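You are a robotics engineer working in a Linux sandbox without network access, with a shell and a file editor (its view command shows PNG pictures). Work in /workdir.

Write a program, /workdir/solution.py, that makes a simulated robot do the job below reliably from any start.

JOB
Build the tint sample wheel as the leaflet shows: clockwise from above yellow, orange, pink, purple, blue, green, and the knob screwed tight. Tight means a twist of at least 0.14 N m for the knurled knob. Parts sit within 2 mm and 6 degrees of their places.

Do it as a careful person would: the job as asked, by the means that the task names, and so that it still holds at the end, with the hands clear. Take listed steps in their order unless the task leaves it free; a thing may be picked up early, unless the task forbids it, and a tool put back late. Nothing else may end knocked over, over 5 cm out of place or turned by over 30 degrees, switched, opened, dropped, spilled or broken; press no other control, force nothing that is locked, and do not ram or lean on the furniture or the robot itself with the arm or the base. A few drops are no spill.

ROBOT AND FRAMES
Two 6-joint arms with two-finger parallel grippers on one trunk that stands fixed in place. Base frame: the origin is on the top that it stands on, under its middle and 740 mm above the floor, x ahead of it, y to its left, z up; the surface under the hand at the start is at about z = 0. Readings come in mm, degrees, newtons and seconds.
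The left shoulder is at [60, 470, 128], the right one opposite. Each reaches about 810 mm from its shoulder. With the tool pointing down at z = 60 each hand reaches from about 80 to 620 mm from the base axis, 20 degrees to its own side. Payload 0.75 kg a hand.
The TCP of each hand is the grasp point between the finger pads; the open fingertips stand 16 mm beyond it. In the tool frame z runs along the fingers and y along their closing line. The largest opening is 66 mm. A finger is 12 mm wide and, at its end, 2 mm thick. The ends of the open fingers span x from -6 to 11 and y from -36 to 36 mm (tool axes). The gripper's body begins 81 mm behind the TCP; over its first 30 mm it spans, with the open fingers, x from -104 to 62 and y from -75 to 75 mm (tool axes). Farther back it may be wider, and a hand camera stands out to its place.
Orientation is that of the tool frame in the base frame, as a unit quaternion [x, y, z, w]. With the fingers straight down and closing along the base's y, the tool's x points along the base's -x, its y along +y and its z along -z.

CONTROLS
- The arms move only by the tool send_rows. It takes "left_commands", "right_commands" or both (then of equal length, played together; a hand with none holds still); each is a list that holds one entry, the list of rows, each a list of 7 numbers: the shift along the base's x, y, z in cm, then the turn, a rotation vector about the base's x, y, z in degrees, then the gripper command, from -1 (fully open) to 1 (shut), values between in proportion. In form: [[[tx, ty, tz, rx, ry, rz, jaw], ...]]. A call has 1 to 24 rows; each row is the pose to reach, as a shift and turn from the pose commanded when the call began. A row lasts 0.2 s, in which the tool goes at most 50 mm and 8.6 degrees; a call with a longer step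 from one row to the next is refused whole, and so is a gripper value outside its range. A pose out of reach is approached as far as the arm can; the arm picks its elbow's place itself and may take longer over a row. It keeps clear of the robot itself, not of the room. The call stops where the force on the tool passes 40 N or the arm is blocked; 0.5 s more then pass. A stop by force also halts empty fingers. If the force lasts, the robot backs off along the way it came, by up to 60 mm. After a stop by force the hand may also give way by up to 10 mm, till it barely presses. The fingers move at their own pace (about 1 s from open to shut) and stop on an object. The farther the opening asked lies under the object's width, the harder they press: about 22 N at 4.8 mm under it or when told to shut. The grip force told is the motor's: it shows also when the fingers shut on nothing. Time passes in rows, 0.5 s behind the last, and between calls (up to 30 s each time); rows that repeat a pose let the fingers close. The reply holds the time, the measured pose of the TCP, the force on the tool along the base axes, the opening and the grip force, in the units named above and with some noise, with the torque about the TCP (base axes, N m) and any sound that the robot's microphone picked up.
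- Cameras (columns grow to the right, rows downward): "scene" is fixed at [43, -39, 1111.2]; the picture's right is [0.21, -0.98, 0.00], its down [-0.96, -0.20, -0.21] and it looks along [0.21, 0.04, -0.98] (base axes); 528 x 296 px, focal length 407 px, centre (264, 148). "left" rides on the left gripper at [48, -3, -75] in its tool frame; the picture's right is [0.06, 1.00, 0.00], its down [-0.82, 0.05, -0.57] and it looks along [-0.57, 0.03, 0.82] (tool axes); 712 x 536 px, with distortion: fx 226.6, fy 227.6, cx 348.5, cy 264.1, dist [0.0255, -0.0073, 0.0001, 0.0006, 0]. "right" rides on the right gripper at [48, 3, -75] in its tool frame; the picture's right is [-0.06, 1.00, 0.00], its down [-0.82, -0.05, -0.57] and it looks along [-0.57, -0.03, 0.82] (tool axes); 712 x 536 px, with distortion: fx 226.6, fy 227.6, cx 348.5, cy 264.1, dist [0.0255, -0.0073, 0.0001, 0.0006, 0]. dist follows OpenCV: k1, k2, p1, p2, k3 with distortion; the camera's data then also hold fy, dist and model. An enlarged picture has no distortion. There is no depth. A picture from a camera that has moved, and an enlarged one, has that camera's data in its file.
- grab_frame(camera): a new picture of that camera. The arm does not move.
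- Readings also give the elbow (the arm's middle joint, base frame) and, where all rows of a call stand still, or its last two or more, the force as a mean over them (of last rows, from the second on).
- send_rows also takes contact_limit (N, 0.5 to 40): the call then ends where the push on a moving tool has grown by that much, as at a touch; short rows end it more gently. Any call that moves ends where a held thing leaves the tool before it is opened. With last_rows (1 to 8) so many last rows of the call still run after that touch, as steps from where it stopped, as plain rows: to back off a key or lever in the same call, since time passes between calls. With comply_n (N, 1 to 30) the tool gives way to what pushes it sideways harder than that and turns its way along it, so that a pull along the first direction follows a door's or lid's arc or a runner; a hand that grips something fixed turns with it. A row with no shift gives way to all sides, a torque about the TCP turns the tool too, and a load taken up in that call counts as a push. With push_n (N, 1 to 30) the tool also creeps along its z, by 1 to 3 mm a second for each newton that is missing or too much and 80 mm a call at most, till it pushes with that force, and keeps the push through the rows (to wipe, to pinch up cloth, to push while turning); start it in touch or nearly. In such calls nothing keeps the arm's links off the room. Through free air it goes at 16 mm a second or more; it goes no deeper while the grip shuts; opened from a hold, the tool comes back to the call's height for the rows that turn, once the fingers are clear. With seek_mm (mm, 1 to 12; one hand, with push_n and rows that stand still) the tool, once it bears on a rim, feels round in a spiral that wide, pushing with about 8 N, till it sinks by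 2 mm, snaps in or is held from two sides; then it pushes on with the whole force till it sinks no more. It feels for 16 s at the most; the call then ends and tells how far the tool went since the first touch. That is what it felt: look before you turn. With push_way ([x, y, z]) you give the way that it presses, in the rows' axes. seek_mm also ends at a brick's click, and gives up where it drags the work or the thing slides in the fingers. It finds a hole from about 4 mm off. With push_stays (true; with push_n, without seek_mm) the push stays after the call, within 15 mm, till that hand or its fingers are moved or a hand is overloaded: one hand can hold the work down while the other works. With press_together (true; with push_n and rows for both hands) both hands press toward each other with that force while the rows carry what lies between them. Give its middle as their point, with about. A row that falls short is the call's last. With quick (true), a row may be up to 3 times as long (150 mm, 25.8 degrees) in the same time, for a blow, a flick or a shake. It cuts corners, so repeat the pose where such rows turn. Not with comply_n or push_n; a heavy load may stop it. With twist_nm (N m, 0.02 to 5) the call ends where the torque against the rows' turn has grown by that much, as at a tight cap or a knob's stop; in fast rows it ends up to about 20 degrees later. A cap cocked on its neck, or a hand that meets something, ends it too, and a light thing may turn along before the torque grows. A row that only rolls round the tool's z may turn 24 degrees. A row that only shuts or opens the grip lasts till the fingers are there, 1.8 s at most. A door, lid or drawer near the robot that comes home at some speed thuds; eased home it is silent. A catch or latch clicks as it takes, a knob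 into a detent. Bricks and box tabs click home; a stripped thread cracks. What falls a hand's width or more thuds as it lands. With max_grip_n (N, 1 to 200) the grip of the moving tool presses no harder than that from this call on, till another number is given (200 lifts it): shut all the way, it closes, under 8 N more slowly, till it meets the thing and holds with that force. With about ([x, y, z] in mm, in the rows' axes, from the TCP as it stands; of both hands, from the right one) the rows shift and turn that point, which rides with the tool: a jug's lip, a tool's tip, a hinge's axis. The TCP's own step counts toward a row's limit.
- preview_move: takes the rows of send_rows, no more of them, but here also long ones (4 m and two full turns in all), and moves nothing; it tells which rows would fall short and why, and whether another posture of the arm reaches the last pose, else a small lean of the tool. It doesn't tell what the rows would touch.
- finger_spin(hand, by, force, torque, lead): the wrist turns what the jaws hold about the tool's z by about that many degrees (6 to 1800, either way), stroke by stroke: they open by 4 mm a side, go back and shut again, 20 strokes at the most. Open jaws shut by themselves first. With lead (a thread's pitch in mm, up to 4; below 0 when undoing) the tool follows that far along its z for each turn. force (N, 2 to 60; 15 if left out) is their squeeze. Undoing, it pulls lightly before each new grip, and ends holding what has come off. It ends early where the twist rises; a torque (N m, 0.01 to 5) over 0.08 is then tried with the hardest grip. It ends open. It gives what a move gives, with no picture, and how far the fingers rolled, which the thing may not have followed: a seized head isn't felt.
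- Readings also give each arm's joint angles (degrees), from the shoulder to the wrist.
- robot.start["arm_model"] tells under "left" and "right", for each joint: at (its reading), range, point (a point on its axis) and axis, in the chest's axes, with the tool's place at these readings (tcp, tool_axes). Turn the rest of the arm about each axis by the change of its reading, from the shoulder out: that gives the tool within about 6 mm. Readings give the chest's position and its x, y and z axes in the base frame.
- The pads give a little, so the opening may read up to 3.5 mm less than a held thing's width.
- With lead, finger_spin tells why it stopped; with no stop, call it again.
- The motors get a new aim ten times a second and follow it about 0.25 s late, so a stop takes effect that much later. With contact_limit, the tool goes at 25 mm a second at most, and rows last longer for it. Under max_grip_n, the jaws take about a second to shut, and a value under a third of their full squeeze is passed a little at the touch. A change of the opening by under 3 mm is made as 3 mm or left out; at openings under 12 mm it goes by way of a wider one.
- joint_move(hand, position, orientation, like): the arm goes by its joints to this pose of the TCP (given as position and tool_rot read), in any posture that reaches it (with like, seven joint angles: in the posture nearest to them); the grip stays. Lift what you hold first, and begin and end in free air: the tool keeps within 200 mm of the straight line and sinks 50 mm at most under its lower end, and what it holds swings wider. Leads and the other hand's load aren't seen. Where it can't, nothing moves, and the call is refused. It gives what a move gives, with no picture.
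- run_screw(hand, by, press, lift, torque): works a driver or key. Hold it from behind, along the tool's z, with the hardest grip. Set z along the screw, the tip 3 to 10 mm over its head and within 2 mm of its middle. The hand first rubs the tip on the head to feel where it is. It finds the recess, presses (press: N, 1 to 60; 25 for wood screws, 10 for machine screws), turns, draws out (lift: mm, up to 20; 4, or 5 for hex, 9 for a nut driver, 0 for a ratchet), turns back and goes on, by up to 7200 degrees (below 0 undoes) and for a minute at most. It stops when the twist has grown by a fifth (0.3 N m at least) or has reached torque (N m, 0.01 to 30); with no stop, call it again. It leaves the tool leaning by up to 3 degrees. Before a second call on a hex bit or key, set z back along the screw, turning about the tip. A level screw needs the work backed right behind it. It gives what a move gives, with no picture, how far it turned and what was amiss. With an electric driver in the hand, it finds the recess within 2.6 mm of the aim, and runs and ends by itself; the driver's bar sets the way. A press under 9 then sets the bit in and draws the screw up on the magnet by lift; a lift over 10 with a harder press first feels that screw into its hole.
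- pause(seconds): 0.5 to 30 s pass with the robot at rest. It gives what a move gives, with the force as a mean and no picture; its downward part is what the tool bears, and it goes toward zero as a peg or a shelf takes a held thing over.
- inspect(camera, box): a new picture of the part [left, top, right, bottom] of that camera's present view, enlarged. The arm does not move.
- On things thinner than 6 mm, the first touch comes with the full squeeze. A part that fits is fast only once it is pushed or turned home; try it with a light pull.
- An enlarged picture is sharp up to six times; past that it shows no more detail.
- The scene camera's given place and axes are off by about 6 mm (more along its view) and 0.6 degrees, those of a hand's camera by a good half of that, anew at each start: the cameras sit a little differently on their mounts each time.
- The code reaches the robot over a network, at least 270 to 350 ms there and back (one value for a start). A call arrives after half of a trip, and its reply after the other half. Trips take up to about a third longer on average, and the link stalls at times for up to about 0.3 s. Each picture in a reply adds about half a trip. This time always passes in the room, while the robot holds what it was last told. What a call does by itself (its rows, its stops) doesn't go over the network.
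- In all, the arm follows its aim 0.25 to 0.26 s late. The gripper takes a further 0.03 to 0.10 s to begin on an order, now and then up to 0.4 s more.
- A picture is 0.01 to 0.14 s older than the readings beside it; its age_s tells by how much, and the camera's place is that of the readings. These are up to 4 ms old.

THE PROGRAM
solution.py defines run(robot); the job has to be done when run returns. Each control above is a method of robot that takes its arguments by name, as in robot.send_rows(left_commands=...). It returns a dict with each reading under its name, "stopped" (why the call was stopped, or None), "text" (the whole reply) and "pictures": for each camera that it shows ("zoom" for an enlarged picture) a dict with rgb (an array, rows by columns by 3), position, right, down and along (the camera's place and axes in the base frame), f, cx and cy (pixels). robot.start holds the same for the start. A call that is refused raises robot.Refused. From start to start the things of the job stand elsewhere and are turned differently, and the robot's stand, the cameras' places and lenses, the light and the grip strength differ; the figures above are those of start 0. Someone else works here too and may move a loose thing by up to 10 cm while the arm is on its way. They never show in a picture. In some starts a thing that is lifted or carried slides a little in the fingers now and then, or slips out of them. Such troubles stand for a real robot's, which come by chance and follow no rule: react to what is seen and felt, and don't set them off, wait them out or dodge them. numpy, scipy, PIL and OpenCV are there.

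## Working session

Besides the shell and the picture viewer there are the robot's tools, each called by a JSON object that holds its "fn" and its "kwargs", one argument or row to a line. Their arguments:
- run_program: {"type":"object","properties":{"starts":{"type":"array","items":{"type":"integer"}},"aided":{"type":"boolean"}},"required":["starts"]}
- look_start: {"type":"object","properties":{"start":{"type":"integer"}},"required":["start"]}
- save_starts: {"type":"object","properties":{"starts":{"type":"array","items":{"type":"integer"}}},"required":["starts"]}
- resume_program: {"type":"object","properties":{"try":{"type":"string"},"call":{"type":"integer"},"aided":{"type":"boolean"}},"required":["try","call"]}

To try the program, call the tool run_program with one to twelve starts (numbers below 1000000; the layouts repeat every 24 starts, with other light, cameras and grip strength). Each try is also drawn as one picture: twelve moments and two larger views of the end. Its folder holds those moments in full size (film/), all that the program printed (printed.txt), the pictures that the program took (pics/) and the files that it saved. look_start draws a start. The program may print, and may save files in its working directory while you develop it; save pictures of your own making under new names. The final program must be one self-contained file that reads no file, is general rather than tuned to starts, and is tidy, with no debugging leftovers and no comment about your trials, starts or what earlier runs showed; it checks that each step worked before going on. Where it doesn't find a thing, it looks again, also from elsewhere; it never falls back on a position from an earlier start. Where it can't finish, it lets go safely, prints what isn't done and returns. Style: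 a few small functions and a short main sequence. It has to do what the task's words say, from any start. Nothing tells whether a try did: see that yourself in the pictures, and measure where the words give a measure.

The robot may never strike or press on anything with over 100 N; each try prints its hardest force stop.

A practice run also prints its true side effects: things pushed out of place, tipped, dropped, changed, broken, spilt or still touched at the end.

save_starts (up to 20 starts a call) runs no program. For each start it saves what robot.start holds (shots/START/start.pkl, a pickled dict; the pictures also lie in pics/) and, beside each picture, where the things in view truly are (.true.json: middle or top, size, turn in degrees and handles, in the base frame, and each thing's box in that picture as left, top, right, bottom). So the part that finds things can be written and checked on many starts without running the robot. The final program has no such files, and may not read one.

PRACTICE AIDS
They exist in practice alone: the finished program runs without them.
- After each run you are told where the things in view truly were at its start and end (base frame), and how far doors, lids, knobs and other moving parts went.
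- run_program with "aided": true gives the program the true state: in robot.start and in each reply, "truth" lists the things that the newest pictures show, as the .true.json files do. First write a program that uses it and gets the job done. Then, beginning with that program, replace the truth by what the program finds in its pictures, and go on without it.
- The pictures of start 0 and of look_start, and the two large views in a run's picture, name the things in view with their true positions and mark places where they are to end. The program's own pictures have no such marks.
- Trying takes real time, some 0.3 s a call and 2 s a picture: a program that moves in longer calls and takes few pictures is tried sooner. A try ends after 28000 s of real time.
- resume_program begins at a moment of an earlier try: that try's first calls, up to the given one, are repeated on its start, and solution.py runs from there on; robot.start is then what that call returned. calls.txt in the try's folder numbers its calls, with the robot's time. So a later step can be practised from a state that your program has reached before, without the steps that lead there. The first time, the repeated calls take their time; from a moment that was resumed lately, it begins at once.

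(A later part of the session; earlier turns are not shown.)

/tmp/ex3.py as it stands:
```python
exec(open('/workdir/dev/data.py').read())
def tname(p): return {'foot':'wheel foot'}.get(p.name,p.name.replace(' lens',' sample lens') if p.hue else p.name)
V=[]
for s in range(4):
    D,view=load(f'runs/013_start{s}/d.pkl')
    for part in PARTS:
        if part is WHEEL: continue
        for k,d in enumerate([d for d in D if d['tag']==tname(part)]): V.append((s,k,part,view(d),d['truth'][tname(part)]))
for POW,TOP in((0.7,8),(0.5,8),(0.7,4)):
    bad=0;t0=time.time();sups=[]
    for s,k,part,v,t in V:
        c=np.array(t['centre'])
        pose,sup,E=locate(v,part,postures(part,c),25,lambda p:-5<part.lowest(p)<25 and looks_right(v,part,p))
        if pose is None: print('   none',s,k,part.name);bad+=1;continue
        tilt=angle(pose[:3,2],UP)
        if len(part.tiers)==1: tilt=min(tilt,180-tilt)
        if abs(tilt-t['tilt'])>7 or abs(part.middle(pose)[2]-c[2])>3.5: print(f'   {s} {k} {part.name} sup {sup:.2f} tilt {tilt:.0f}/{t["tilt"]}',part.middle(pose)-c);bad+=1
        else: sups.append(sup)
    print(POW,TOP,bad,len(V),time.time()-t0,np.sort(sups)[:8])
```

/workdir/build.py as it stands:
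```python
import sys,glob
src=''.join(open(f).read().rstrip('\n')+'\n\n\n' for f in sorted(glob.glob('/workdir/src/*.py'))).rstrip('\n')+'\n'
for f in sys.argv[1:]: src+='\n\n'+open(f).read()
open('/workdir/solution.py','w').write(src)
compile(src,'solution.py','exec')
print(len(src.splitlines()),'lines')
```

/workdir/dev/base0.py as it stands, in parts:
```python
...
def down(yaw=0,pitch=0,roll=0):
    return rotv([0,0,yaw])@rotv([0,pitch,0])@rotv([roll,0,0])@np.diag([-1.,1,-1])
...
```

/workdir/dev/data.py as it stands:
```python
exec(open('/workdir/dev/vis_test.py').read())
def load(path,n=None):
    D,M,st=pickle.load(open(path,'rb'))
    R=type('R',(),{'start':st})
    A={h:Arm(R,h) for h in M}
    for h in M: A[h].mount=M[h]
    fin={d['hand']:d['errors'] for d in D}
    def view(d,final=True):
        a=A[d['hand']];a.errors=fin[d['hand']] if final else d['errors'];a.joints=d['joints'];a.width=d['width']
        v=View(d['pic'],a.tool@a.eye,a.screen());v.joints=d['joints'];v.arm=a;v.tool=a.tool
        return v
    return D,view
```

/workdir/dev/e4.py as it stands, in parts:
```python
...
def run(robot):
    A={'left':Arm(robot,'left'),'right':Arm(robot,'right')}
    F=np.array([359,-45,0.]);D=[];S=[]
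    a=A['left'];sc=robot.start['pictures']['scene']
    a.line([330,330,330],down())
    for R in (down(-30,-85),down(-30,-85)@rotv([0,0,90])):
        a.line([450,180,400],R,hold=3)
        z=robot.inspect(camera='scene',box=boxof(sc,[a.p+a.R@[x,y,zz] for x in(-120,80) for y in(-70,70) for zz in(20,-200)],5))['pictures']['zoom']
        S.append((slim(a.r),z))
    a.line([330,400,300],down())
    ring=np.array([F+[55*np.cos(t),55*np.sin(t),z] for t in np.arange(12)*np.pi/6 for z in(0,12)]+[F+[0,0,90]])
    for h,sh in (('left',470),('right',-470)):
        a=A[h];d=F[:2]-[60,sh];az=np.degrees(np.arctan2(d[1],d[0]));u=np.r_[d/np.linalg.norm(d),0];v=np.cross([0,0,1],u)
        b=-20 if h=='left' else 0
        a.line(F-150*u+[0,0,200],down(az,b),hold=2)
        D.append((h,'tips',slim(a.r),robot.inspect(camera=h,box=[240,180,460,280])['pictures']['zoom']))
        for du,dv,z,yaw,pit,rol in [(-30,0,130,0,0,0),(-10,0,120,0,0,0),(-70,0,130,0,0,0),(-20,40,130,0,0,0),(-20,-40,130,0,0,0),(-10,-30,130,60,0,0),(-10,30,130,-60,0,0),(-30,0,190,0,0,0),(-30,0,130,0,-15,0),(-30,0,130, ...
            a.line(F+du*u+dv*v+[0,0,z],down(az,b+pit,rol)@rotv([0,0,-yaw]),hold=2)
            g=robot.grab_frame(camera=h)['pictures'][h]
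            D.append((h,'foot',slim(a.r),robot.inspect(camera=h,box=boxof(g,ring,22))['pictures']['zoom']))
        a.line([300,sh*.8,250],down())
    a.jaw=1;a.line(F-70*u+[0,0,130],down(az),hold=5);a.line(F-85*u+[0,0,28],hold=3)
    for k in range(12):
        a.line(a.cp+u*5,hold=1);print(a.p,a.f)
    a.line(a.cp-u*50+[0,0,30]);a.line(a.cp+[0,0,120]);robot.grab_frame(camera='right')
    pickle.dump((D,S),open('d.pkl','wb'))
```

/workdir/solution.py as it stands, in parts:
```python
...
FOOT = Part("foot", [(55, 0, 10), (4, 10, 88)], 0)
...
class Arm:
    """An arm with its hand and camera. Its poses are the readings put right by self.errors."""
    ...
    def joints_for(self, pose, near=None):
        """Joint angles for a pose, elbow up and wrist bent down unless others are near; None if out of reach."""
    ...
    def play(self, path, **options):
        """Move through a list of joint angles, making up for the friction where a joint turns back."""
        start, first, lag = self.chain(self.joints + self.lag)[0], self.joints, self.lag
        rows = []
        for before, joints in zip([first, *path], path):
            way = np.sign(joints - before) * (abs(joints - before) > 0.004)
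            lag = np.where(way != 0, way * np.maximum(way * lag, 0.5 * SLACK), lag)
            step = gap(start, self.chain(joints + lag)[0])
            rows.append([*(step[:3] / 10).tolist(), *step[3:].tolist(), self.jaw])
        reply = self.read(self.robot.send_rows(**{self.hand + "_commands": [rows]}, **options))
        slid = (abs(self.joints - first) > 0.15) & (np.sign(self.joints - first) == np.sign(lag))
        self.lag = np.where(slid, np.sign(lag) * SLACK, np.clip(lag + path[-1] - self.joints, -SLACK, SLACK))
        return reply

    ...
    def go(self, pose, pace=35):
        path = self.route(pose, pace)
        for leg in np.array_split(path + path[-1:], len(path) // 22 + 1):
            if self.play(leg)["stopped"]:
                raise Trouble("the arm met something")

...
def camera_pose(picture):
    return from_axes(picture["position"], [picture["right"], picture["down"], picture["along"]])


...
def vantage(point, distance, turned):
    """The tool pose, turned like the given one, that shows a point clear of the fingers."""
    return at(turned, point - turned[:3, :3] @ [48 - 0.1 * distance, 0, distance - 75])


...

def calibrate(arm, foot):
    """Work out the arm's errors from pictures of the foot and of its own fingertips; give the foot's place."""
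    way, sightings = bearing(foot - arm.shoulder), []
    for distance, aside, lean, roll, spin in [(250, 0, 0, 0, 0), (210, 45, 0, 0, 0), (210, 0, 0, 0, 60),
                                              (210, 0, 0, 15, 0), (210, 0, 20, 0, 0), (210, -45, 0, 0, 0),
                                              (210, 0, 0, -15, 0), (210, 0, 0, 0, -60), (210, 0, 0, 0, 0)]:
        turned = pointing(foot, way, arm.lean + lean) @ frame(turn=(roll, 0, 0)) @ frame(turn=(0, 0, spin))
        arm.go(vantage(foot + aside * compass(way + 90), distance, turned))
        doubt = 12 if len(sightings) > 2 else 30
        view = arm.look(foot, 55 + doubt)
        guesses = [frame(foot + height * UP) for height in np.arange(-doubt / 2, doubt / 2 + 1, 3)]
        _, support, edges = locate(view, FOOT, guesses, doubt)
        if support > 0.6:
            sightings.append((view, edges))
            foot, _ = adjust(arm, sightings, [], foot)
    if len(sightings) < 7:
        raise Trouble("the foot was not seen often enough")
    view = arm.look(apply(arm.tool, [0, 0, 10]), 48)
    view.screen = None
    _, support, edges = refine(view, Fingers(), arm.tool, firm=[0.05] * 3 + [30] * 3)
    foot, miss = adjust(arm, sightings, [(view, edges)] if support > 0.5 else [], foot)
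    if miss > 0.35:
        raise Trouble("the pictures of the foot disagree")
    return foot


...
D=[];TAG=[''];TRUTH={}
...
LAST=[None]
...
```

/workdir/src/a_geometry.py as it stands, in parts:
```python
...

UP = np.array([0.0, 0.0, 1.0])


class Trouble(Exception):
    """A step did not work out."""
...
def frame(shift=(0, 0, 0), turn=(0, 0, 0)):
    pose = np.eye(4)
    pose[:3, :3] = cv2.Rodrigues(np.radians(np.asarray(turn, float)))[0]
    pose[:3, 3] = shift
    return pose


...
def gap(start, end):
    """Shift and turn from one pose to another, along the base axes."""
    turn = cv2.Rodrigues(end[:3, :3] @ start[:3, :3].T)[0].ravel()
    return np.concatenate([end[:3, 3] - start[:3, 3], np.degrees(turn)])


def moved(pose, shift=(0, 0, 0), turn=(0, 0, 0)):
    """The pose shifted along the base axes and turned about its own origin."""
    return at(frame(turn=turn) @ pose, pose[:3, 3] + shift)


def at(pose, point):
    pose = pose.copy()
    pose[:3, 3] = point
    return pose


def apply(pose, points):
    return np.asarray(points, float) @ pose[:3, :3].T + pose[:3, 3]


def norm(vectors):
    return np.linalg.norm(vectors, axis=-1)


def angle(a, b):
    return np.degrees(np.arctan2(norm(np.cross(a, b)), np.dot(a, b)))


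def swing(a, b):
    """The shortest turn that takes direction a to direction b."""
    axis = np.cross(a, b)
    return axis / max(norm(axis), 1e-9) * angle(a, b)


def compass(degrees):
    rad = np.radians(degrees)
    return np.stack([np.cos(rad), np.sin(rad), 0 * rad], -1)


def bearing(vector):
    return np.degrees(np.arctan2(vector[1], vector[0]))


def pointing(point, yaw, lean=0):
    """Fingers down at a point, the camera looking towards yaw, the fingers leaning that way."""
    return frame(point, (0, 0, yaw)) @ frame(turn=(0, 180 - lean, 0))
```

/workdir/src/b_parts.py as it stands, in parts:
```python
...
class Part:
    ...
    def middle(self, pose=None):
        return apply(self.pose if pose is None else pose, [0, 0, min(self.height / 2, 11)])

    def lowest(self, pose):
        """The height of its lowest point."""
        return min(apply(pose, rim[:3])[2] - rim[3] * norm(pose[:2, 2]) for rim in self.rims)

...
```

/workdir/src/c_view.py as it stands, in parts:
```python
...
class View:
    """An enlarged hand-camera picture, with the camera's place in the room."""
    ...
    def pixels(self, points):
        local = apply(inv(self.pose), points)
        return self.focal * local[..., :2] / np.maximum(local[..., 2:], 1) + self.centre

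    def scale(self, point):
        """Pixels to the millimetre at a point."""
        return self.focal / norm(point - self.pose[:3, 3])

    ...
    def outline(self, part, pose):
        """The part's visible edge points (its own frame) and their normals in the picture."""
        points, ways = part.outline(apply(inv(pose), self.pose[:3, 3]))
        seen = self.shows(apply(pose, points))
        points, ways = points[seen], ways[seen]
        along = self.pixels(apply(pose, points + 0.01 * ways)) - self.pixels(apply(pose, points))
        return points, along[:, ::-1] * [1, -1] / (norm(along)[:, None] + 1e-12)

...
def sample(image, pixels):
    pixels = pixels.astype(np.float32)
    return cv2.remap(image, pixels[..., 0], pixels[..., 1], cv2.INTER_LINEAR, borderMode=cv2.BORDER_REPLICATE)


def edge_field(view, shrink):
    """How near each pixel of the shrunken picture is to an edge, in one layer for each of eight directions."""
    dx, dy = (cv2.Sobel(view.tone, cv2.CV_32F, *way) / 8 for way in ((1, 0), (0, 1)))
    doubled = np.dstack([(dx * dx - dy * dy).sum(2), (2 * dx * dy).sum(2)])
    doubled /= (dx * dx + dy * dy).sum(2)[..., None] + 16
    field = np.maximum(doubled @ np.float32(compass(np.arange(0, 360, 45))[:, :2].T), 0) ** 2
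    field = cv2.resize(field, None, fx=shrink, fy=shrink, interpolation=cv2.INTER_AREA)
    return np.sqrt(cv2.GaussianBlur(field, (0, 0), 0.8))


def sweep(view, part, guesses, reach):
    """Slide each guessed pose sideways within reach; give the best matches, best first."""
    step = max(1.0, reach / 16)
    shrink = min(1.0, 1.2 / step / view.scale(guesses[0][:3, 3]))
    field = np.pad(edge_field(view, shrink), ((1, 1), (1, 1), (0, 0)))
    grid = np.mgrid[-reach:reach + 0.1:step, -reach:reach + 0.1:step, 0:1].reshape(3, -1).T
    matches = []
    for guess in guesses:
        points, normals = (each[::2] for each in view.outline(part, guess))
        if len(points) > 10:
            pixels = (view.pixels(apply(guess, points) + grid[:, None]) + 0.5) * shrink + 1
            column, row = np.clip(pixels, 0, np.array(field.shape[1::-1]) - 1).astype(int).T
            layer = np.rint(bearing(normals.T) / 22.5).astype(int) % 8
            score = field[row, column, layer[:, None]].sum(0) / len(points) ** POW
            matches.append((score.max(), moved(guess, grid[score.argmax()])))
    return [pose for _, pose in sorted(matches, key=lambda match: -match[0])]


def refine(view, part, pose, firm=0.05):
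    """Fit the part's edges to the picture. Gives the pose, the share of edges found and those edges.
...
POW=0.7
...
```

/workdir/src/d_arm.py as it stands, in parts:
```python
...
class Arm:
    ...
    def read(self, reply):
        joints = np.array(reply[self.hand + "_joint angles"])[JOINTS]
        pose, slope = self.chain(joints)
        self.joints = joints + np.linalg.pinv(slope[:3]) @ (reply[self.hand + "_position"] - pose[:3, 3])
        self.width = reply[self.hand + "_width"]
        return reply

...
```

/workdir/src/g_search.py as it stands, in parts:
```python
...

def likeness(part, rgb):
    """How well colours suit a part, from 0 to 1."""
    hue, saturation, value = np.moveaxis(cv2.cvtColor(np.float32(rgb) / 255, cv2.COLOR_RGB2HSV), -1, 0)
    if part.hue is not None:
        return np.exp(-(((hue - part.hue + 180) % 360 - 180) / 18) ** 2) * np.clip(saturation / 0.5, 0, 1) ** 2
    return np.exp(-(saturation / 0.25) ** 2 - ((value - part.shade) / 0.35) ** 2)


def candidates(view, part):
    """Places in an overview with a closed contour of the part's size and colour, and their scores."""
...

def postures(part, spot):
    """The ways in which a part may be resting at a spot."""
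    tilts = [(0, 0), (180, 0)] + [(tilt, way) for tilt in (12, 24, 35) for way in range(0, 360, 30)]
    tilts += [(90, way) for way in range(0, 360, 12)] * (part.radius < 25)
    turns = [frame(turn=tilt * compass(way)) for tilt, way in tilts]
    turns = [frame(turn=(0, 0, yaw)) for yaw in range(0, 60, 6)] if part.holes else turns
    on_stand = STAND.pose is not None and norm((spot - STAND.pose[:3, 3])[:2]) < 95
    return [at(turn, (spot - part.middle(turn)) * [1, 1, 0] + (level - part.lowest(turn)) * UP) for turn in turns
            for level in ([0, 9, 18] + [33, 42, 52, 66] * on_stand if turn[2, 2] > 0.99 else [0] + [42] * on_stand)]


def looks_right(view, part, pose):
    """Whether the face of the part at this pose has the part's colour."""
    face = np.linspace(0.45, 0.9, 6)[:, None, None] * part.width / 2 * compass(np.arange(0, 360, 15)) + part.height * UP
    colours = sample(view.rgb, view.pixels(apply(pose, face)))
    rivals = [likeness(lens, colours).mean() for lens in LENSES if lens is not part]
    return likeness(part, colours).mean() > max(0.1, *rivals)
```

```bash
cd /workdir && python3 - <<'E'
p='src/c_view.py';s=open(p).read()
a=s.index('    field = np.maximum(doubled @');b=s.index('def sweep')
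s=s[:a]+'''    layers = [cv2.resize(np.maximum(doubled @ way, 0) ** 2, None, fx=shrink, fy=shrink, interpolation=cv2.INTER_AREA)
              for way in np.float32(compass(np.arange(0, 360, 45))[:, :2])]
    return np.sqrt(cv2.GaussianBlur(np.dstack(layers), (0, 0), 0.8))


'''+s[b:]
open(p,'w').write(s)
E
python3 /tmp/ex3.py
```

```text
   0 1 spacer sleeve sup 0.97 tilt 7/0 [-7.25 -5.59  0.44]
   0 2 keeper disc sup 0.82 tilt 180/0 [  1.58   1.8  -12.71]
   0 3 knurled knob sup 0.89 tilt 9/0 [ 2.27  0.94 -3.57]
   1 0 spacer sleeve sup 1.00 tilt 7/0 [5.35 0.58 0.11]
   1 1 spacer sleeve sup 0.99 tilt 9/0 [ 5.67  0.3  -0.29]
   1 3 knurled knob sup 0.88 tilt 10/0 [ 1.12 -0.01 -1.43]
   3 0 spacer sleeve sup 0.94 tilt 8/0 [-3.87 -1.57  0.53]
0.7 8 7 95 36.21259689331055 [0.46 0.73 0.75 0.8  0.8  0.81 0.82 0.83]
   0 1 spacer sleeve sup 0.97 tilt 7/0 [-7.25 -5.59  0.44]
   0 3 knurled knob sup 0.88 tilt 9/0 [ 2.4   0.94 -3.53]
   1 1 spacer sleeve sup 0.99 tilt 9/0 [ 5.67  0.3  -0.29]
   1 3 knurled knob sup 0.88 tilt 10/0 [ 1.12 -0.01 -1.43]
   3 0 spacer sleeve sup 0.94 tilt 8/0 [-3.87 -1.57  0.53]
0.5 8 5 95 40.61875891685486 [0.46 0.73 0.75 0.76 0.8  0.8  0.81 0.82]
   0 1 spacer sleeve sup 0.97 tilt 7/0 [-7.25 -5.59  0.44]
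   0 2 keeper disc sup 0.82 tilt 180/0 [  1.58   1.8  -12.71]
   0 3 knurled knob sup 0.89 tilt 9/0 [ 2.27  0.94 -3.57]
   1 0 spacer sleeve sup 1.00 tilt 7/0 [5.35 0.58 0.11]
   1 1 spacer sleeve sup 0.99 tilt 8/0 [ 5.59  0.48 -0.43]
   1 3 knurled knob sup 0.88 tilt 9/0 [ 0.96 -0.01 -1.47]
   3 0 spacer sleeve sup 0.94 tilt 8/0 [-3.87 -1.57  0.53]
0.7 4 7 95 32.693275690078735 [0.46 0.72 0.73 0.75 0.8  0.8  0.81 0.82]
```

```bash
cd /workdir && python3 - <<'E'
p='src/c_view.py';s=open(p).read()
a=s.index('POW=0.7')
s=s[:a]+'''def locate(view, part, guesses, reach, test=lambda pose: True, firm=0.05):
    """The best fit of the part near any of the guessed poses, of those that pass the test."""
    fits = [refine(view, part, pose, firm) for pose in sweep(view, part, guesses, reach)[:7]]
    fits = [fit for fit in fits if fit[2] and test(fit[0])]
    return max(fits, key=lambda fit: fit[1] * len(fit[2][0]) ** 0.5, default=(None, 0.0, None))


def clutter_map(view, part=None):
    """Marks the pixels near sharp edges, other than those of the part."""
    dx, dy = (cv2.Sobel(view.tone, cv2.CV_32F, *way) / 8 for way in ((1, 0), (0, 1)))
    marks = np.float32(np.hypot(norm(dx), norm(dy)) > 4)
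    if part:
        points = apply(part.pose, view.outline(part, part.pose)[0])
        hull = cv2.convexHull(np.int32(view.pixels(points)))
        cv2.fillConvexPoly(marks, hull, 0)
        cv2.polylines(marks, [hull], True, 0, int(4 * view.scale(part.middle())))
    return cv2.dilate(marks, np.ones((9, 9)))
'''
s=s.replace("len(points) ** POW","len(points) ** 0.5")
open(p,'w').write(s)
p='src/a_geometry.py';s=open(p).read()
s="import itertools\n\n"+s.replace("UP = np.array([0.0, 0.0, 1.0])\n","UP = np.array([0.0, 0.0, 1.0])\nCHANCE = np.random.default_rng(0)  # varies the choices, so that a second attempt differs from the first\n")
open(p,'w').write(s)
E
cat > src/f_plan.py <<'E'
# ---------------------------------------------------------------- choosing poses

CROSSING = 140  # the height at which a hand carries a part clear of the post
BODY = np.array([(-104, -75, -111), (62, 75, -81)])  # the gripper's body, from corner to corner
HULL = [*itertools.product(*BODY.T), *itertools.product((-45, 45), (-45, 45), [-230])]


def strain(arm, pose):
    """How near a pose comes to the joints' limits and to the room: 0 if easy, over 100 if not to be used."""
    joints = arm.joints_for(pose)
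    if joints is None:
        return np.inf
    hull = apply(pose, HULL)
    x, y, z = (hull - STAND.home).T
    floor = z - 20 - 30 * (norm((hull - STAND.pose[:3, 3])[:, :2]) < 130)
    leaflet = np.maximum(160 + 0.36 * z - x, abs(y + 40) - 260)
    uprights = [*np.outer(range(50, 400, 50), UP), apply(STAND.pose, POST_TOP * UP), arm.shoulder]
    uprights = apply(inv(pose), uprights)
    margins = np.r_[joints - arm.limits[:, 0], arm.limits[:, 1] - joints, 2 * (joints[[2, 4]] - [20, 8]),
                    floor, hull[:, 1] + 595, leaflet, norm(uprights - np.clip(uprights, *BODY)) - ([20] * 7 + [5, 45])]
    return 100 * np.exp(-margins.min() / 6) + 2 * ((joints[[3, 5]] / 90) ** 2).sum()


def above(pose):
    return moved(pose, max(0, CROSSING - pose[2, 3]) * UP)


def effort(arm, pose):
    return strain(arm, pose) + strain(arm, above(pose))


def easiest(arm, poses, extra=0):
    costs = np.array([effort(arm, pose) for pose in poses]) + extra
    if not costs.min() < 250:
        raise Trouble("there is no room for the hand")
    return poses[costs.argmin()]


def travel(arm, pose):
    """Up, across and down."""
    for stop in (above(arm.tool), above(pose), pose):
        if abs(gap(arm.tool, stop)).max() > 7:
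            arm.go(stop)


def park(arm):
    travel(arm, pointing((300, 440 * arm.side, 250), 0))


def view_from_above(arm, point, distance, radius, *hiding):
    """Go where a point is seen a little from the side, and take a picture."""
    way = bearing(point - arm.shoulder)
    turns = list(itertools.product((0, -35, 35, -70, 70), (20, 10, 0)))
    poses = [vantage(point, distance, pointing(point, way + yaw, lean)) for yaw, lean in turns]
    travel(arm, easiest(arm, poses, [abs(lean - 20) + 4 * CHANCE.random() for _, lean in turns]))
    return arm.look(point, radius, *hiding)
E
python3 - <<'E'
p='/workdir/src/g_search.py';s=open(p).read()
s=s.replace('''def likeness(''','''STATIONS = [[(200, 300), (390, 300), (280, 40)], [(160, 170), (290, 400), (440, 220)],
            [(180, 330), (410, 400), (300, 200), (200, 0), (400, 0)]]  # x, and y towards the arm's side


def likeness(''',1)
s=s.replace('''def postures(''','''def overview(arm, x, y):
    point = np.array([x, y * arm.side, 0.0])
    travel(arm, vantage(point, 380, pointing(point, 0, 10)))
    return arm.look(point, 190, *[STAND] * (STAND.pose is not None))


def leads(arm, part):
    """Places to look for a part: where it was last, then what old and ever newer overviews suggest."""
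    if part.pose is not None:
        yield part.middle()
    for stations in [None] * bool(arm.overviews) + STATIONS:
        if stations:
            arm.overviews = [overview(arm, x, y) for x, y in stations]
        found = sorted((each for view in arm.overviews for each in candidates(view, part)), key=lambda each: -each[0])
        tried = []
        for score, spot in found:
            if score > 0.4 * found[0][0] and all(norm(spot - other) > 25 for other in tried):
                tried.append(spot)
                yield spot
                if len(tried) == (4 if stations else 2):
                    break


def postures(''')
s+='''

def find(arm, part):
    """Search for a part and measure its pose; give the picture that shows it."""
    for spot in leads(arm, part):
        highest = POST_TOP + 5 if norm((spot - STAND.pose[:3, 3])[:2]) < 110 else 26
        try:
            view = view_from_above(arm, spot, 165 + part.radius, part.radius + 30, STAND)
        except Trouble:
            continue
        pose, support, _ = locate(view, part, postures(part, spot), 24,
                                  lambda pose: -5 < part.lowest(pose) < highest and looks_right(view, part, pose))
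        if support > 0.6:
            part.pose = pose
            return view
    raise Trouble("it was not found")


def sight_stand(view, reach):
    """Measure the stand anew, if the picture shows it."""
    yaws = range(-24, 25, 6) if STAND.holes else [0]
    pose, support, edges = locate(view, STAND, [STAND.pose @ frame(turn=(0, 0, yaw)) for yaw in yaws], reach,
                                  lambda pose: abs(pose[2, 3]) < 3.5 and pose[2, 2] > 0.998, [0.05] * 3 + [1, 1, 0.05])
    if support < 0.5 or len(edges[0]) < 60:
        return False
    STAND.pose = pose
    return True


def find_stand(arm):
    for reach in (20, 60, 110):
        if sight_stand(view_from_above(arm, apply(STAND.pose, 30 * UP), 240 + reach, 95 + reach), reach):
            return
    raise Trouble("the stand was not found")


def prepare(arm):
    """Find the foot and calibrate the arm on it."""
    picture = arm.robot.grab_frame(camera="scene")["pictures"]["scene"]
    arm.overviews = [View(picture, camera_pose(picture), None)]
    for spot in leads(arm, FOOT):
        try:
            foot = calibrate(arm, spot * [1, 1, 0])
        except Trouble:
            arm.errors = np.zeros(15)
            continue
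        if STAND.pose is None:
            STAND.pose, STAND.home = frame(foot), foot
        arm.shift, arm.overviews = STAND.home - foot, []
        return
    raise Trouble("the foot was not found")
'''
s=s.replace("on_stand = STAND.pose is not None and norm(","on_stand = norm(")
open(p,'w').write(s)
E
cat > src/h_handle.py <<'E'
# ---------------------------------------------------------------- handling the parts

PAD = np.array([2.5, 0, 11])  # the middle of the pads that comes to bear, in the tool's frame
YAWS = range(0, 360, 15)


def place_of(part):
    """Where a part belongs, in the stand's frame."""
    return part.seat * UP + (HOLES[LENSES.index(part)] if part in LENSES else 0)


def ends(part):
    """The part's pose with x along its slope; also end over end, where that makes no difference."""
    axis = part.pose[:3, 2]
    poses = [(part.pose[:3, 3], axis), (apply(part.pose, part.height * UP), -axis)][:3 - len(part.tiers)]
    return [frame(origin, swing(UP, axis) * (np.radians(angle(UP, axis)) * part.radius > 1.5))
            @ frame(turn=(0, 0, bearing(axis))) for origin, axis in poses]


def grip(part, yaw, lean):
    """The tool's pose in the frame of a part that it holds."""
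    turned = pointing((0, 0, 0), yaw, lean)
    height = part.floor + abs(compass(lean)) @ [5, 5.5, 0]
    return at(turned, height * UP - apply(turned, PAD * [part is not KNOB, 1, 1]))


def seatings(part, load):
    """The tool poses that would put a part, held like this, in its place."""
    return [frame(apply(STAND.pose, place_of(part)), (0, 0, yaw)) @ inv(load) for yaw in YAWS]


def placing_effort(arm, part, load):
    slant = angle(load[:3, 2], -UP)
    if slant > (5 if part is KNOB else 35):
        return np.inf
    return min(effort(arm, pose) for pose in seatings(part, load)[::2]) + 0.1 * slant


def plan_grasp(arm, part, view, opening):
    """The grasp that best keeps the fingers off other things and lets the hand go on to the stand."""
    clutter, poses, costs = clutter_map(view, part), [], []
    prints = np.mgrid[-6:12, part.width / 2 + 2:opening / 2 + 6, 16:17].reshape(3, -1).T
    prints = np.array([prints, prints * [1, -1, 1]])
    for lean in (0, 10, -10, 20, -20, 30, -45, 60, 90, -90):
        onward = min(placing_effort(arm, part, inv(grip(part, 0, lean))), 60 + 0.8 * abs(lean))
        for end, yaw in itertools.product(ends(part), YAWS):
            pose = end @ grip(part, yaw, lean)
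            tips = apply(pose, [(3, opening / 2, 16), (3, -opening / 2, 16)])
            if pose[2, 2] < -0.69 and tips[:, 2].min() > part.lowest(part.pose) - 1:
                crowded = sample(clutter, view.pixels(apply(pose, prints))).mean()
                poses.append(pose)
                costs.append(onward + 300 * pose[2, 1] ** 2 + 200 * crowded + 3 * CHANCE.random())
    if not poses:
        raise Trouble("it lies upside down")
    return easiest(arm, poses, costs)


def pick(arm, part, view):
    opening = min(66, part.width + 18)
    goal = plan_grasp(arm, part, view, opening)
    arm.open_to(opening)
    travel(arm, moved(goal, 45 * UP))
    pose, support, _ = locate(arm.look(part.middle(), part.radius + 12, STAND), part, [part.pose], 8)
    if support < 0.55:
        raise Trouble("it is no longer where it was")
    goal, part.pose = moved(goal, part.middle(pose) - part.middle()), pose
    if arm.lower(goal, PAD, 12) > 3:
        raise Trouble("the fingers met something")
    arm.open_to(0)
    if not -4.5 < arm.width - part.width < 2.5:
        raise Trouble("the fingers did not close on it")
    arm.load = inv(arm.tool) @ min(ends(part), key=lambda end: end[:3, 2] @ goal[:3, 2])
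    arm.go(above(arm.tool), pace=20)


def measure_load(arm, part):
    """See how the part sits in the fingers."""
    if arm.width < part.width / 2:
        raise Trouble("it slipped from the fingers")
    view = arm.look(part.middle(arm.tool @ arm.load), part.radius + 8)
    guesses = [arm.tool @ frame(PAD + slide * UP, (0, tilt, 0)) @ frame(-PAD) @ arm.load
               for tilt in range(-20, 21, 10) for slide in (-3, 0, 3, 6)]
    part.pose, support, _ = locate(view, part, guesses, 6)
    if support < 0.5:
        raise Trouble("it cannot be made out in the fingers")
    arm.load = inv(arm.tool) @ part.pose


def release(arm, part):
    part.pose, arm.load = arm.tool @ arm.load, None
    arm.open_to(part.width + 10)
    arm.go(moved(above(arm.tool), 10 * UP), pace=20)


def set_down(arm, part):
    """Stand the part on a free spot between the robot and the stand; lay it there, if it can't be turned upright."""
    stand = STAND.pose[:3, 3] * [1, 1, 0]
    spots = stand + 165 * compass(bearing(-stand) + np.arange(-40, 41, 10))
    view = view_from_above(arm, spots[4], 260, 150)
    room = np.mgrid[-1:1:15j, -1:1:15j, 0:1].reshape(3, -1).T * (part.radius + 25)
    crowded = sample(clutter_map(view), view.pixels(spots[:, None] + room)).mean(1)
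    spot = spots[(crowded + 0.02 * CHANCE.random(len(spots))).argmin()]
    closing = frame(turn=(0, 0, bearing(inv(arm.load)[:3, 1]) - 90))
    poses, costs = [], []
    for tilt, yaw in itertools.product((0, 8, -8, 16, -16, 90, -90), YAWS):
        turned = frame(turn=(0, 0, yaw)) @ frame(turn=(0, tilt, 0)) @ inv(closing)
        poses.append(at(turned, spot - part.lowest(turned) * UP) @ inv(arm.load))
        costs.append(abs(tilt) + 20 * CHANCE.random())
    goal = easiest(arm, poses, costs)
    travel(arm, moved(goal, 30 * UP))
    arm.lower(goal, arm.load[:3, 3], 14)
    release(arm, part)


def insert(arm, part):
    """Line the part up over its hole or the post and lower it in. Gives the tool's pose with the part seated."""
    mouth, depth = (part.seat + 5, 6.5) if part in LENSES else (POST_TOP, 2 if part is KNOB else 6)
    for _ in range(4):
        travel(arm, moved(easiest(arm, seatings(part, arm.load)), (mouth + 24 - part.seat) * UP))
        measure_load(arm, part)
        if placing_effort(arm, part, arm.load) > 150:
            raise Trouble("it has turned in the fingers")
        view = arm.look(apply(STAND.pose, 30 * UP), 100 if STAND.holes else 65, part)
        if not sight_stand(view, 8) and part is not WHEEL:
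            raise Trouble("the stand is no longer where it was")
        level = moved(part.pose, turn=swing(part.pose[:3, 2], STAND.pose[:3, 2]))
        entry, seat = (at(level, apply(STAND.pose, place_of(part) + rise * UP)) @ inv(arm.load)
                       for rise in (mouth - depth - part.seat, 0))
        if arm.lower(entry, arm.load[:3, 3], depth + 7) < 3.3:
            return seat
    raise Trouble("it does not go in")


def tighten(arm):
    for _ in range(6):
        reply = arm.read(arm.robot.finger_spin(hand=arm.hand, by=1800, force=15, torque=0.2, lead=1.25))
        print(reply["text"][:600])
        if reply["stopped"]:
            break


def put_in_place(arm, part):
    seat = insert(arm, part)
    if part is KNOB:
        tighten(arm)
    elif part not in LENSES:
        arm.go(seat, pace=10)
    release(arm, part)
    STAND.places[part] = place_of(part)


def is_seated(arm, part):
    """Look whether a part that was put on the stand sits where it belongs."""
    if STAND.places.pop(part, None) is None:
        return False
    if part is WHEEL:
        STAND.pose = STAND.pose @ frame(turn=(0, 0, (bearing(inv(STAND.pose)[:3, :3] @ part.pose[:3, 0]) + 30) % 60 - 30))
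    STAND.places[part] = place_of(part)
    found = sight_stand(view_from_above(arm, apply(STAND.pose, 35 * UP), 225, 100 if STAND.holes else 65), 10)
    seat = STAND.pose @ frame(STAND.places.pop(part))
    view = arm.look(part.middle(seat), part.radius + 10, STAND)
    pose, support, _ = locate(view, part, [seat], 3, lambda pose: looks_right(view, part, pose))
    if found and support > 0.5 and norm(part.middle(pose) - part.middle(seat)) < 2.2 \
            and np.radians(angle(pose[:3, 2], seat[:3, 2])) * part.radius < 1.6:
        STAND.places[part] = place_of(part)
    return part in STAND.places


def back_off(arm, part):
    """Put down whatever the hand holds and raise it."""
    if arm.load is not None and arm.width > 8:
        set_down(arm, part)
    arm.load = None
    arm.open_to(min(66, part.width + 10))
    travel(arm, above(arm.tool))


def mount(arm, part):
    """Fetch a part and fit it, until it is seen to sit in its place."""
    for _ in range(8):
        try:
            if is_seated(arm, part):
                return
            pick(arm, part, find(arm, part))
            if placing_effort(arm, part, arm.load) < 120:
                put_in_place(arm, part)
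            else:
                measure_load(arm, part)
                set_down(arm, part)
        except Trouble as trouble:
            print(f"{part.name}: {trouble}")
            back_off(arm, part)
            find_stand(arm)
    raise Trouble(f"the {part.name} could not be fitted")
E
cat > src/i_main.py <<'E'
def run(robot):
    left, right = Arm(robot, "left"), Arm(robot, "right")
    try:
        park(left)
        prepare(right)
        park(right)
        prepare(left)
        for part in (SLEEVE, WHEEL):
            mount(left, part)
        park(left)
        for part in (*LENSES, KEEPER, WASHER, KNOB):
            mount(right, part)
        park(right)
    except (Trouble, robot.Refused) as trouble:
        print(f"Stopped: {trouble}. Not fitted: {', '.join(part.name for part in PARTS if part not in STAND.places)}.")
E
cat > dev/log.py <<'E'
import pickle,traceback,time as _time
np.set_printoptions(precision=2,suppress=True,linewidth=200)
LOG=open('log.txt','w')
N=[0];T=[0];D=[];TRUTH={};LAST=[None];TAG=['']
def log(*a): print(f'[{N[0]}]',*a,file=LOG,flush=True)
class Spy:
    def __init__(s,r): s.r=r
    def __getattr__(s,k):
        f=getattr(s.r,k)
        if k in('start','Refused'): return f
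        def g(**kw):
            r=LAST[0]=f(**kw);N[0]+=1
            for t in r.get('truth') or []: TRUTH[t['name']]=t
            if r.get('stopped'): log('STOPPED',k,r['stopped'],r['text'][:500])
            elif k not in('send_rows','inspect','grab_frame'): log(k,kw,r['text'][:900])
            elif k=='send_rows' and any(w in r['text'] for w in('sound','heard','thud','click','short')): log('TEXT',r['text'][:700])
            return r
        return g
def short(x):
    if isinstance(x,(Part,)): return x.name
    if isinstance(x,Arm): return x.hand
    if isinstance(x,Stand): return 'STAND'
    if isinstance(x,np.ndarray) and x.shape==(4,4): return f'<{x[:3,3]} z{x[:3,2]}>'
    if isinstance(x,(View,)): return 'view'
    if isinstance(x,(float,np.floating)): return f'{x:.2f}'
    if isinstance(x,(list,tuple)): return f'[{len(x)}]'
    return str(x)[:60]
def wrap(name):
    f=globals()[name]
    def g(*a,**k):
        TAG.append(name);log('>',name,*map(short,a))
        try: r=f(*a,**k)
        except Exception as e: log('!',name,repr(e));raise
        finally: TAG.pop()
        if r is not None and not isinstance(r,View): log('<',name,short(r))
        return r
    globals()[name]=g
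for _n in 'prepare calibrate find find_stand pick plan_grasp measure_load set_down insert is_seated back_off mount release tighten'.split():
    if _n in globals(): wrap(_n)
_locate=locate
def locate(view,part,guesses,reach,*a,**k):
    r=_locate(view,part,guesses,reach,*a,**k)
    if TAG[-1]!='calibrate' or r[1]<0.7:
        g=guesses[len(guesses)//2]
        log('   locate',short(part),f'sup {r[1]:.2f} n {len(r[2][0]) if r[2] else 0}',short(r[0]),'' if r[0] is None or len(guesses)>25 else f'd {gap(g,r[0])}')
        im=view.rgb.copy()
        if r[0] is not None:
            for u in view.pixels(apply(r[0],view.outline(part,r[0])[0])): cv2.circle(im,tuple(int(x) for x in u.round()),1,(255,0,0),-1)
        cv2.imwrite(f'v{N[0]:03d}_{TAG[-1]}.jpg',im[...,::-1],[1,85])
        D.append(dict(n=N[0],tag=TAG[-1],part=short(part),jpg=cv2.imencode('.jpg',view.rgb,[1,97])[1],f=view.focal,c=view.centre,cam=view.pose,tool=getattr(view,'tool',None),width=getattr(view,'width',66),guesses=guesses,reach=reach,out=r[0],
            stand=(STAND.pose,{p.name:v for p,v in STAND.places.items()}),hiding=[(short(h),h.pose) for h in view.hiding]))
    return r
_look=Arm.look
def look(s,*a):
    v=_look(s,*a);v.tool=s.tool;v.width=s.width;return v
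Arm.look=look
_adj=adjust
def adjust(arm,s,f,foot):
    o=_adj(arm,s,f,foot)
    if f: log('   adjust',len(s),len(f),arm.errors,o)
    return o
_lower=Arm.lower;_follow=Arm.follow;TIP=[None]
def lower(s,goal,tip,*a,**k):
    TIP[0]=(tip,apply(goal,tip),goal)
    try: r=_lower(s,goal,tip,*a,**k)
    finally: TIP[0]=None
    log('   lower ->',short(r),'tilt',gap(goal,s.tool)[3:],'joints',s.joints.round(0));return r
def follow(s,path,*a,**k):
    r=_follow(s,path,*a,**k)
    if TIP[0]: log('      ',apply(s.tool,TIP[0][0])-TIP[0][1],'F',np.array(LAST[0][s.hand+'_force']))
    return r
Arm.lower=lower;Arm.follow=follow
_open=Arm.open_to
def open_to(s,w):
    _open(s,w);log('   open_to',short(float(w)),'->',s.width)
Arm.open_to=open_to
_run=run
def run(robot):
    try: _run(Spy(robot))
    except Exception: log(traceback.format_exc());print(traceback.format_exc()[-400:])
    pickle.dump(D,open('d.pkl','wb'))
    print('calls',N[0],'cpu',round(_time.process_time()))
E
python3 build.py dev/log.py && python3 -m pyflakes solution.py 2>&1 | head
```

```text
1026 lines
python3.13: No module named pyflakes
```

```bash
cd /workdir && python3 - <<'E'
p='src/h_handle.py';s=open(p).read()
s=s.replace('''    axis = part.pose[:3, 2]
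    poses''','''    if part.holes:
        return [part.pose]
    axis = part.pose[:3, 2]
    poses''')
open(p,'w').write(s)
E
wc -l src/*.py; python3 build.py dev/log.py
```

```text
   79 src/a_geometry.py
  107 src/b_parts.py
  127 src/c_view.py
  179 src/d_arm.py
   49 src/e_calibrate.py
   56 src/f_plan.py
  124 src/g_search.py
  196 src/h_handle.py
   15 src/i_main.py
  932 total
1028 lines
```

{"fn": "run_program", "kwargs": {
  "starts": [0]
}}

```text
start 0: the program ran to its end; ended at 117 s after 55 calls; force stops 0; side effects: none; picture: runs/014_start0/film.png
truly, at the start (base frame, mm): spacer sleeve middle [212.0, 130.0, 11.0], turned -64.0 degrees; lens wheel middle [389.0, 275.0, 27.0], turned -87.0 degrees; yellow sample lens middle [319.0, -337.0, 21.0], turned 28.0 degrees; orange sample lens middle [247.0, -226.0, 21.0], turned -56.0 degrees; pink sample lens middle [339.0, -403.0, 21.0], turned -90.0 degrees; purple sample lens middle [215.0, -446.0, 11.0], turned 19.0 degrees; blue sample lens middle [339.0, -247.0, 21.0], turned -90.0 degrees; green sample lens middle [202.0, -327.0, 9.0], turned 89.0 degrees; keeper disc middle [429.0, -257.0, 20.0], turned -90.0 degrees; nylon washer middle [429.0, -350.0, 22.0], turned -90.0 degrees; knurled knob middle [460.0, -393.0, 20.0], turned -22.0 degrees; right tint wheel parts board middle [359.0, -325.0, 12.0], turned -90.0 degrees; left tint wheel parts board middle [372.0, 256.0, 12.0], turned -87.0 degrees
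truly, at the end (base frame, mm): spacer sleeve middle [212.0, 130.0, 11.0], turned -64.0 degrees; lens wheel middle [389.0, 275.0, 27.0], turned -87.0 degrees; yellow sample lens middle [319.0, -337.0, 21.0], turned 28.0 degrees; orange sample lens middle [247.0, -226.0, 21.0], turned -56.0 degrees; pink sample lens middle [339.0, -403.0, 21.0], turned -90.0 degrees; purple sample lens middle [215.0, -446.0, 11.0], turned 19.0 degrees; blue sample lens middle [339.0, -247.0, 21.0], turned -90.0 degrees; green sample lens middle [202.0, -327.0, 9.0], turned 89.0 degrees; keeper disc middle [429.0, -257.0, 20.0], turned -90.0 degrees; nylon washer middle [429.0, -350.0, 22.0], turned -90.0 degrees; knurled knob middle [460.0, -393.0, 20.0], turned -22.0 degrees; left tint wheel parts board middle [372.0, 256.0, 12.0], turned -87.0 degrees; wheel foot middle [359.0, -45.0, 45.0], turned -90.0 degrees; right tint wheel parts board middle [359.0, -325.0, 12.0], turned -90.0 degrees
support, _ = locate(view, part, postures(part, spot), 24,
                                          ~~~~~~~~^^^^^^^^^^^^
  File "solution.py", line 670, in postures
    for level in ([0, 9, 18] + [33, 42, 52, 66] * on_stand if turn[2, 2] > 0.99 else [0] + [42] * on_stand)]
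                               ~~~~~~~~~~~~~~~~~^~~~~~~~~~
TypeError: can't multiply sequence by non-int of type 'numpy.bool'

calls 55 cpu 10
```

```bash
cd /workdir && cat runs/014_start0/log.txt | head -20; sed -i 's/    on_stand = norm((spot - STAND.pose\[:3, 3\])\[:2\]) < 95/    on_stand = int(norm((spot - STAND.pose[:3, 3])[:2]) < 95)/' src/g_search.py; python3 build.py dev/log.py
```

```text
[1] > prepare right
[2] > calibrate right [365.4 -41.2   0. ]
[21]    adjust 9 1 [-0.    0.12 -0.24  0.63 -0.48 -4.69 -3.95 -0.86  6.32 -0.23  0.3  -0.48 -2.31  0.4   0.18] (array([360.  , -43.26,   0.  ]), np.float64(0.2166243582973184))
[21] < calibrate [360.   -43.26   0.  ]
[23] > prepare left
[24] > calibrate left [365.4 -41.2   0. ]
[43]    adjust 9 1 [-0.   -0.09  0.12  2.75  0.21 -1.22 -1.06 -1.01  5.21  0.08  0.08  0.09 -0.69 -0.06  0.07] (array([350.18, -51.52,   0.  ]), np.float64(0.10433696154576118))
[43] < calibrate [350.18 -51.52   0.  ]
[43] > mount left spacer sleeve
[43] > is_seated left spacer sleeve
[43] < is_seated False
[43] > find left spacer sleeve
[55] ! find TypeError("can't multiply sequence by non-int of type 'numpy.bool'")
[55] ! mount TypeError("can't multiply sequence by non-int of type 'numpy.bool'")
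[55] Traceback (most recent call last):
  File "solution.py", line 1025, in run
    try: _run(Spy(robot))
         ~~~~^^^^^^^^^^^^
  File "solution.py", line 938, in run
    mount(left, part)
1028 lines
```

{"fn": "run_program", "kwargs": {
  "starts": [0]
}}

```text
start 0: the program ran to its end; ended at 522 s after 302 calls; force stops 0; side effects: none; picture: runs/015_start0/film.png
truly, at the start (base frame, mm): spacer sleeve middle [212.0, 130.0, 11.0], turned -64.0 degrees; lens wheel middle [389.0, 275.0, 27.0], turned -87.0 degrees; yellow sample lens middle [319.0, -337.0, 21.0], turned 28.0 degrees; orange sample lens middle [247.0, -226.0, 21.0], turned -56.0 degrees; pink sample lens middle [339.0, -403.0, 21.0], turned -90.0 degrees; purple sample lens middle [215.0, -446.0, 11.0], turned 19.0 degrees; blue sample lens middle [339.0, -247.0, 21.0], turned -90.0 degrees; green sample lens middle [202.0, -327.0, 9.0], turned 89.0 degrees; keeper disc middle [429.0, -257.0, 20.0], turned -90.0 degrees; nylon washer middle [429.0, -350.0, 22.0], turned -90.0 degrees; knurled knob middle [460.0, -393.0, 20.0], turned -22.0 degrees; right tint wheel parts board middle [359.0, -325.0, 12.0], turned -90.0 degrees; left tint wheel parts board middle [372.0, 256.0, 12.0], turned -87.0 degrees
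truly, at the end (base frame, mm): spacer sleeve middle [354.0, -39.0, 25.0], turned 107.0 degrees; lens wheel middle [389.0, 275.0, 27.0], turned -87.0 degrees; yellow sample lens middle [319.0, -337.0, 21.0], turned 28.0 degrees; orange sample lens middle [247.0, -226.0, 21.0], turned -56.0 degrees; pink sample lens middle [339.0, -403.0, 21.0], turned -90.0 degrees; purple sample lens middle [215.0, -446.0, 11.0], turned 19.0 degrees; blue sample lens middle [339.0, -247.0, 21.0], turned -90.0 degrees; green sample lens middle [202.0, -327.0, 9.0], turned 89.0 degrees; keeper disc middle [429.0, -257.0, 20.0], turned -90.0 degrees; nylon washer middle [429.0, -350.0, 22.0], turned -90.0 degrees; knurled knob middle [460.0, -393.0, 20.0], turned -22.0 degrees; wheel foot middle [354.0, -39.0, 45.0], turned -90.0 degrees; tint wheel leaflet middle [617.0, -124.0, 133.0], turned -88.0 degrees; right tint wheel parts board middle [359.0, -325.0, 12.0], turned -90.0 degrees; left tint wheel parts board middle [372.0, 256.0, 12.0], turned -87.0 degrees
Stopped: the spacer sleeve could not be fitted. Not fitted: lens wheel, yellow lens, orange lens, pink lens, purple lens, blue lens, green lens, keeper disc, nylon washer, knurled knob.
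calls 302 cpu 33
```

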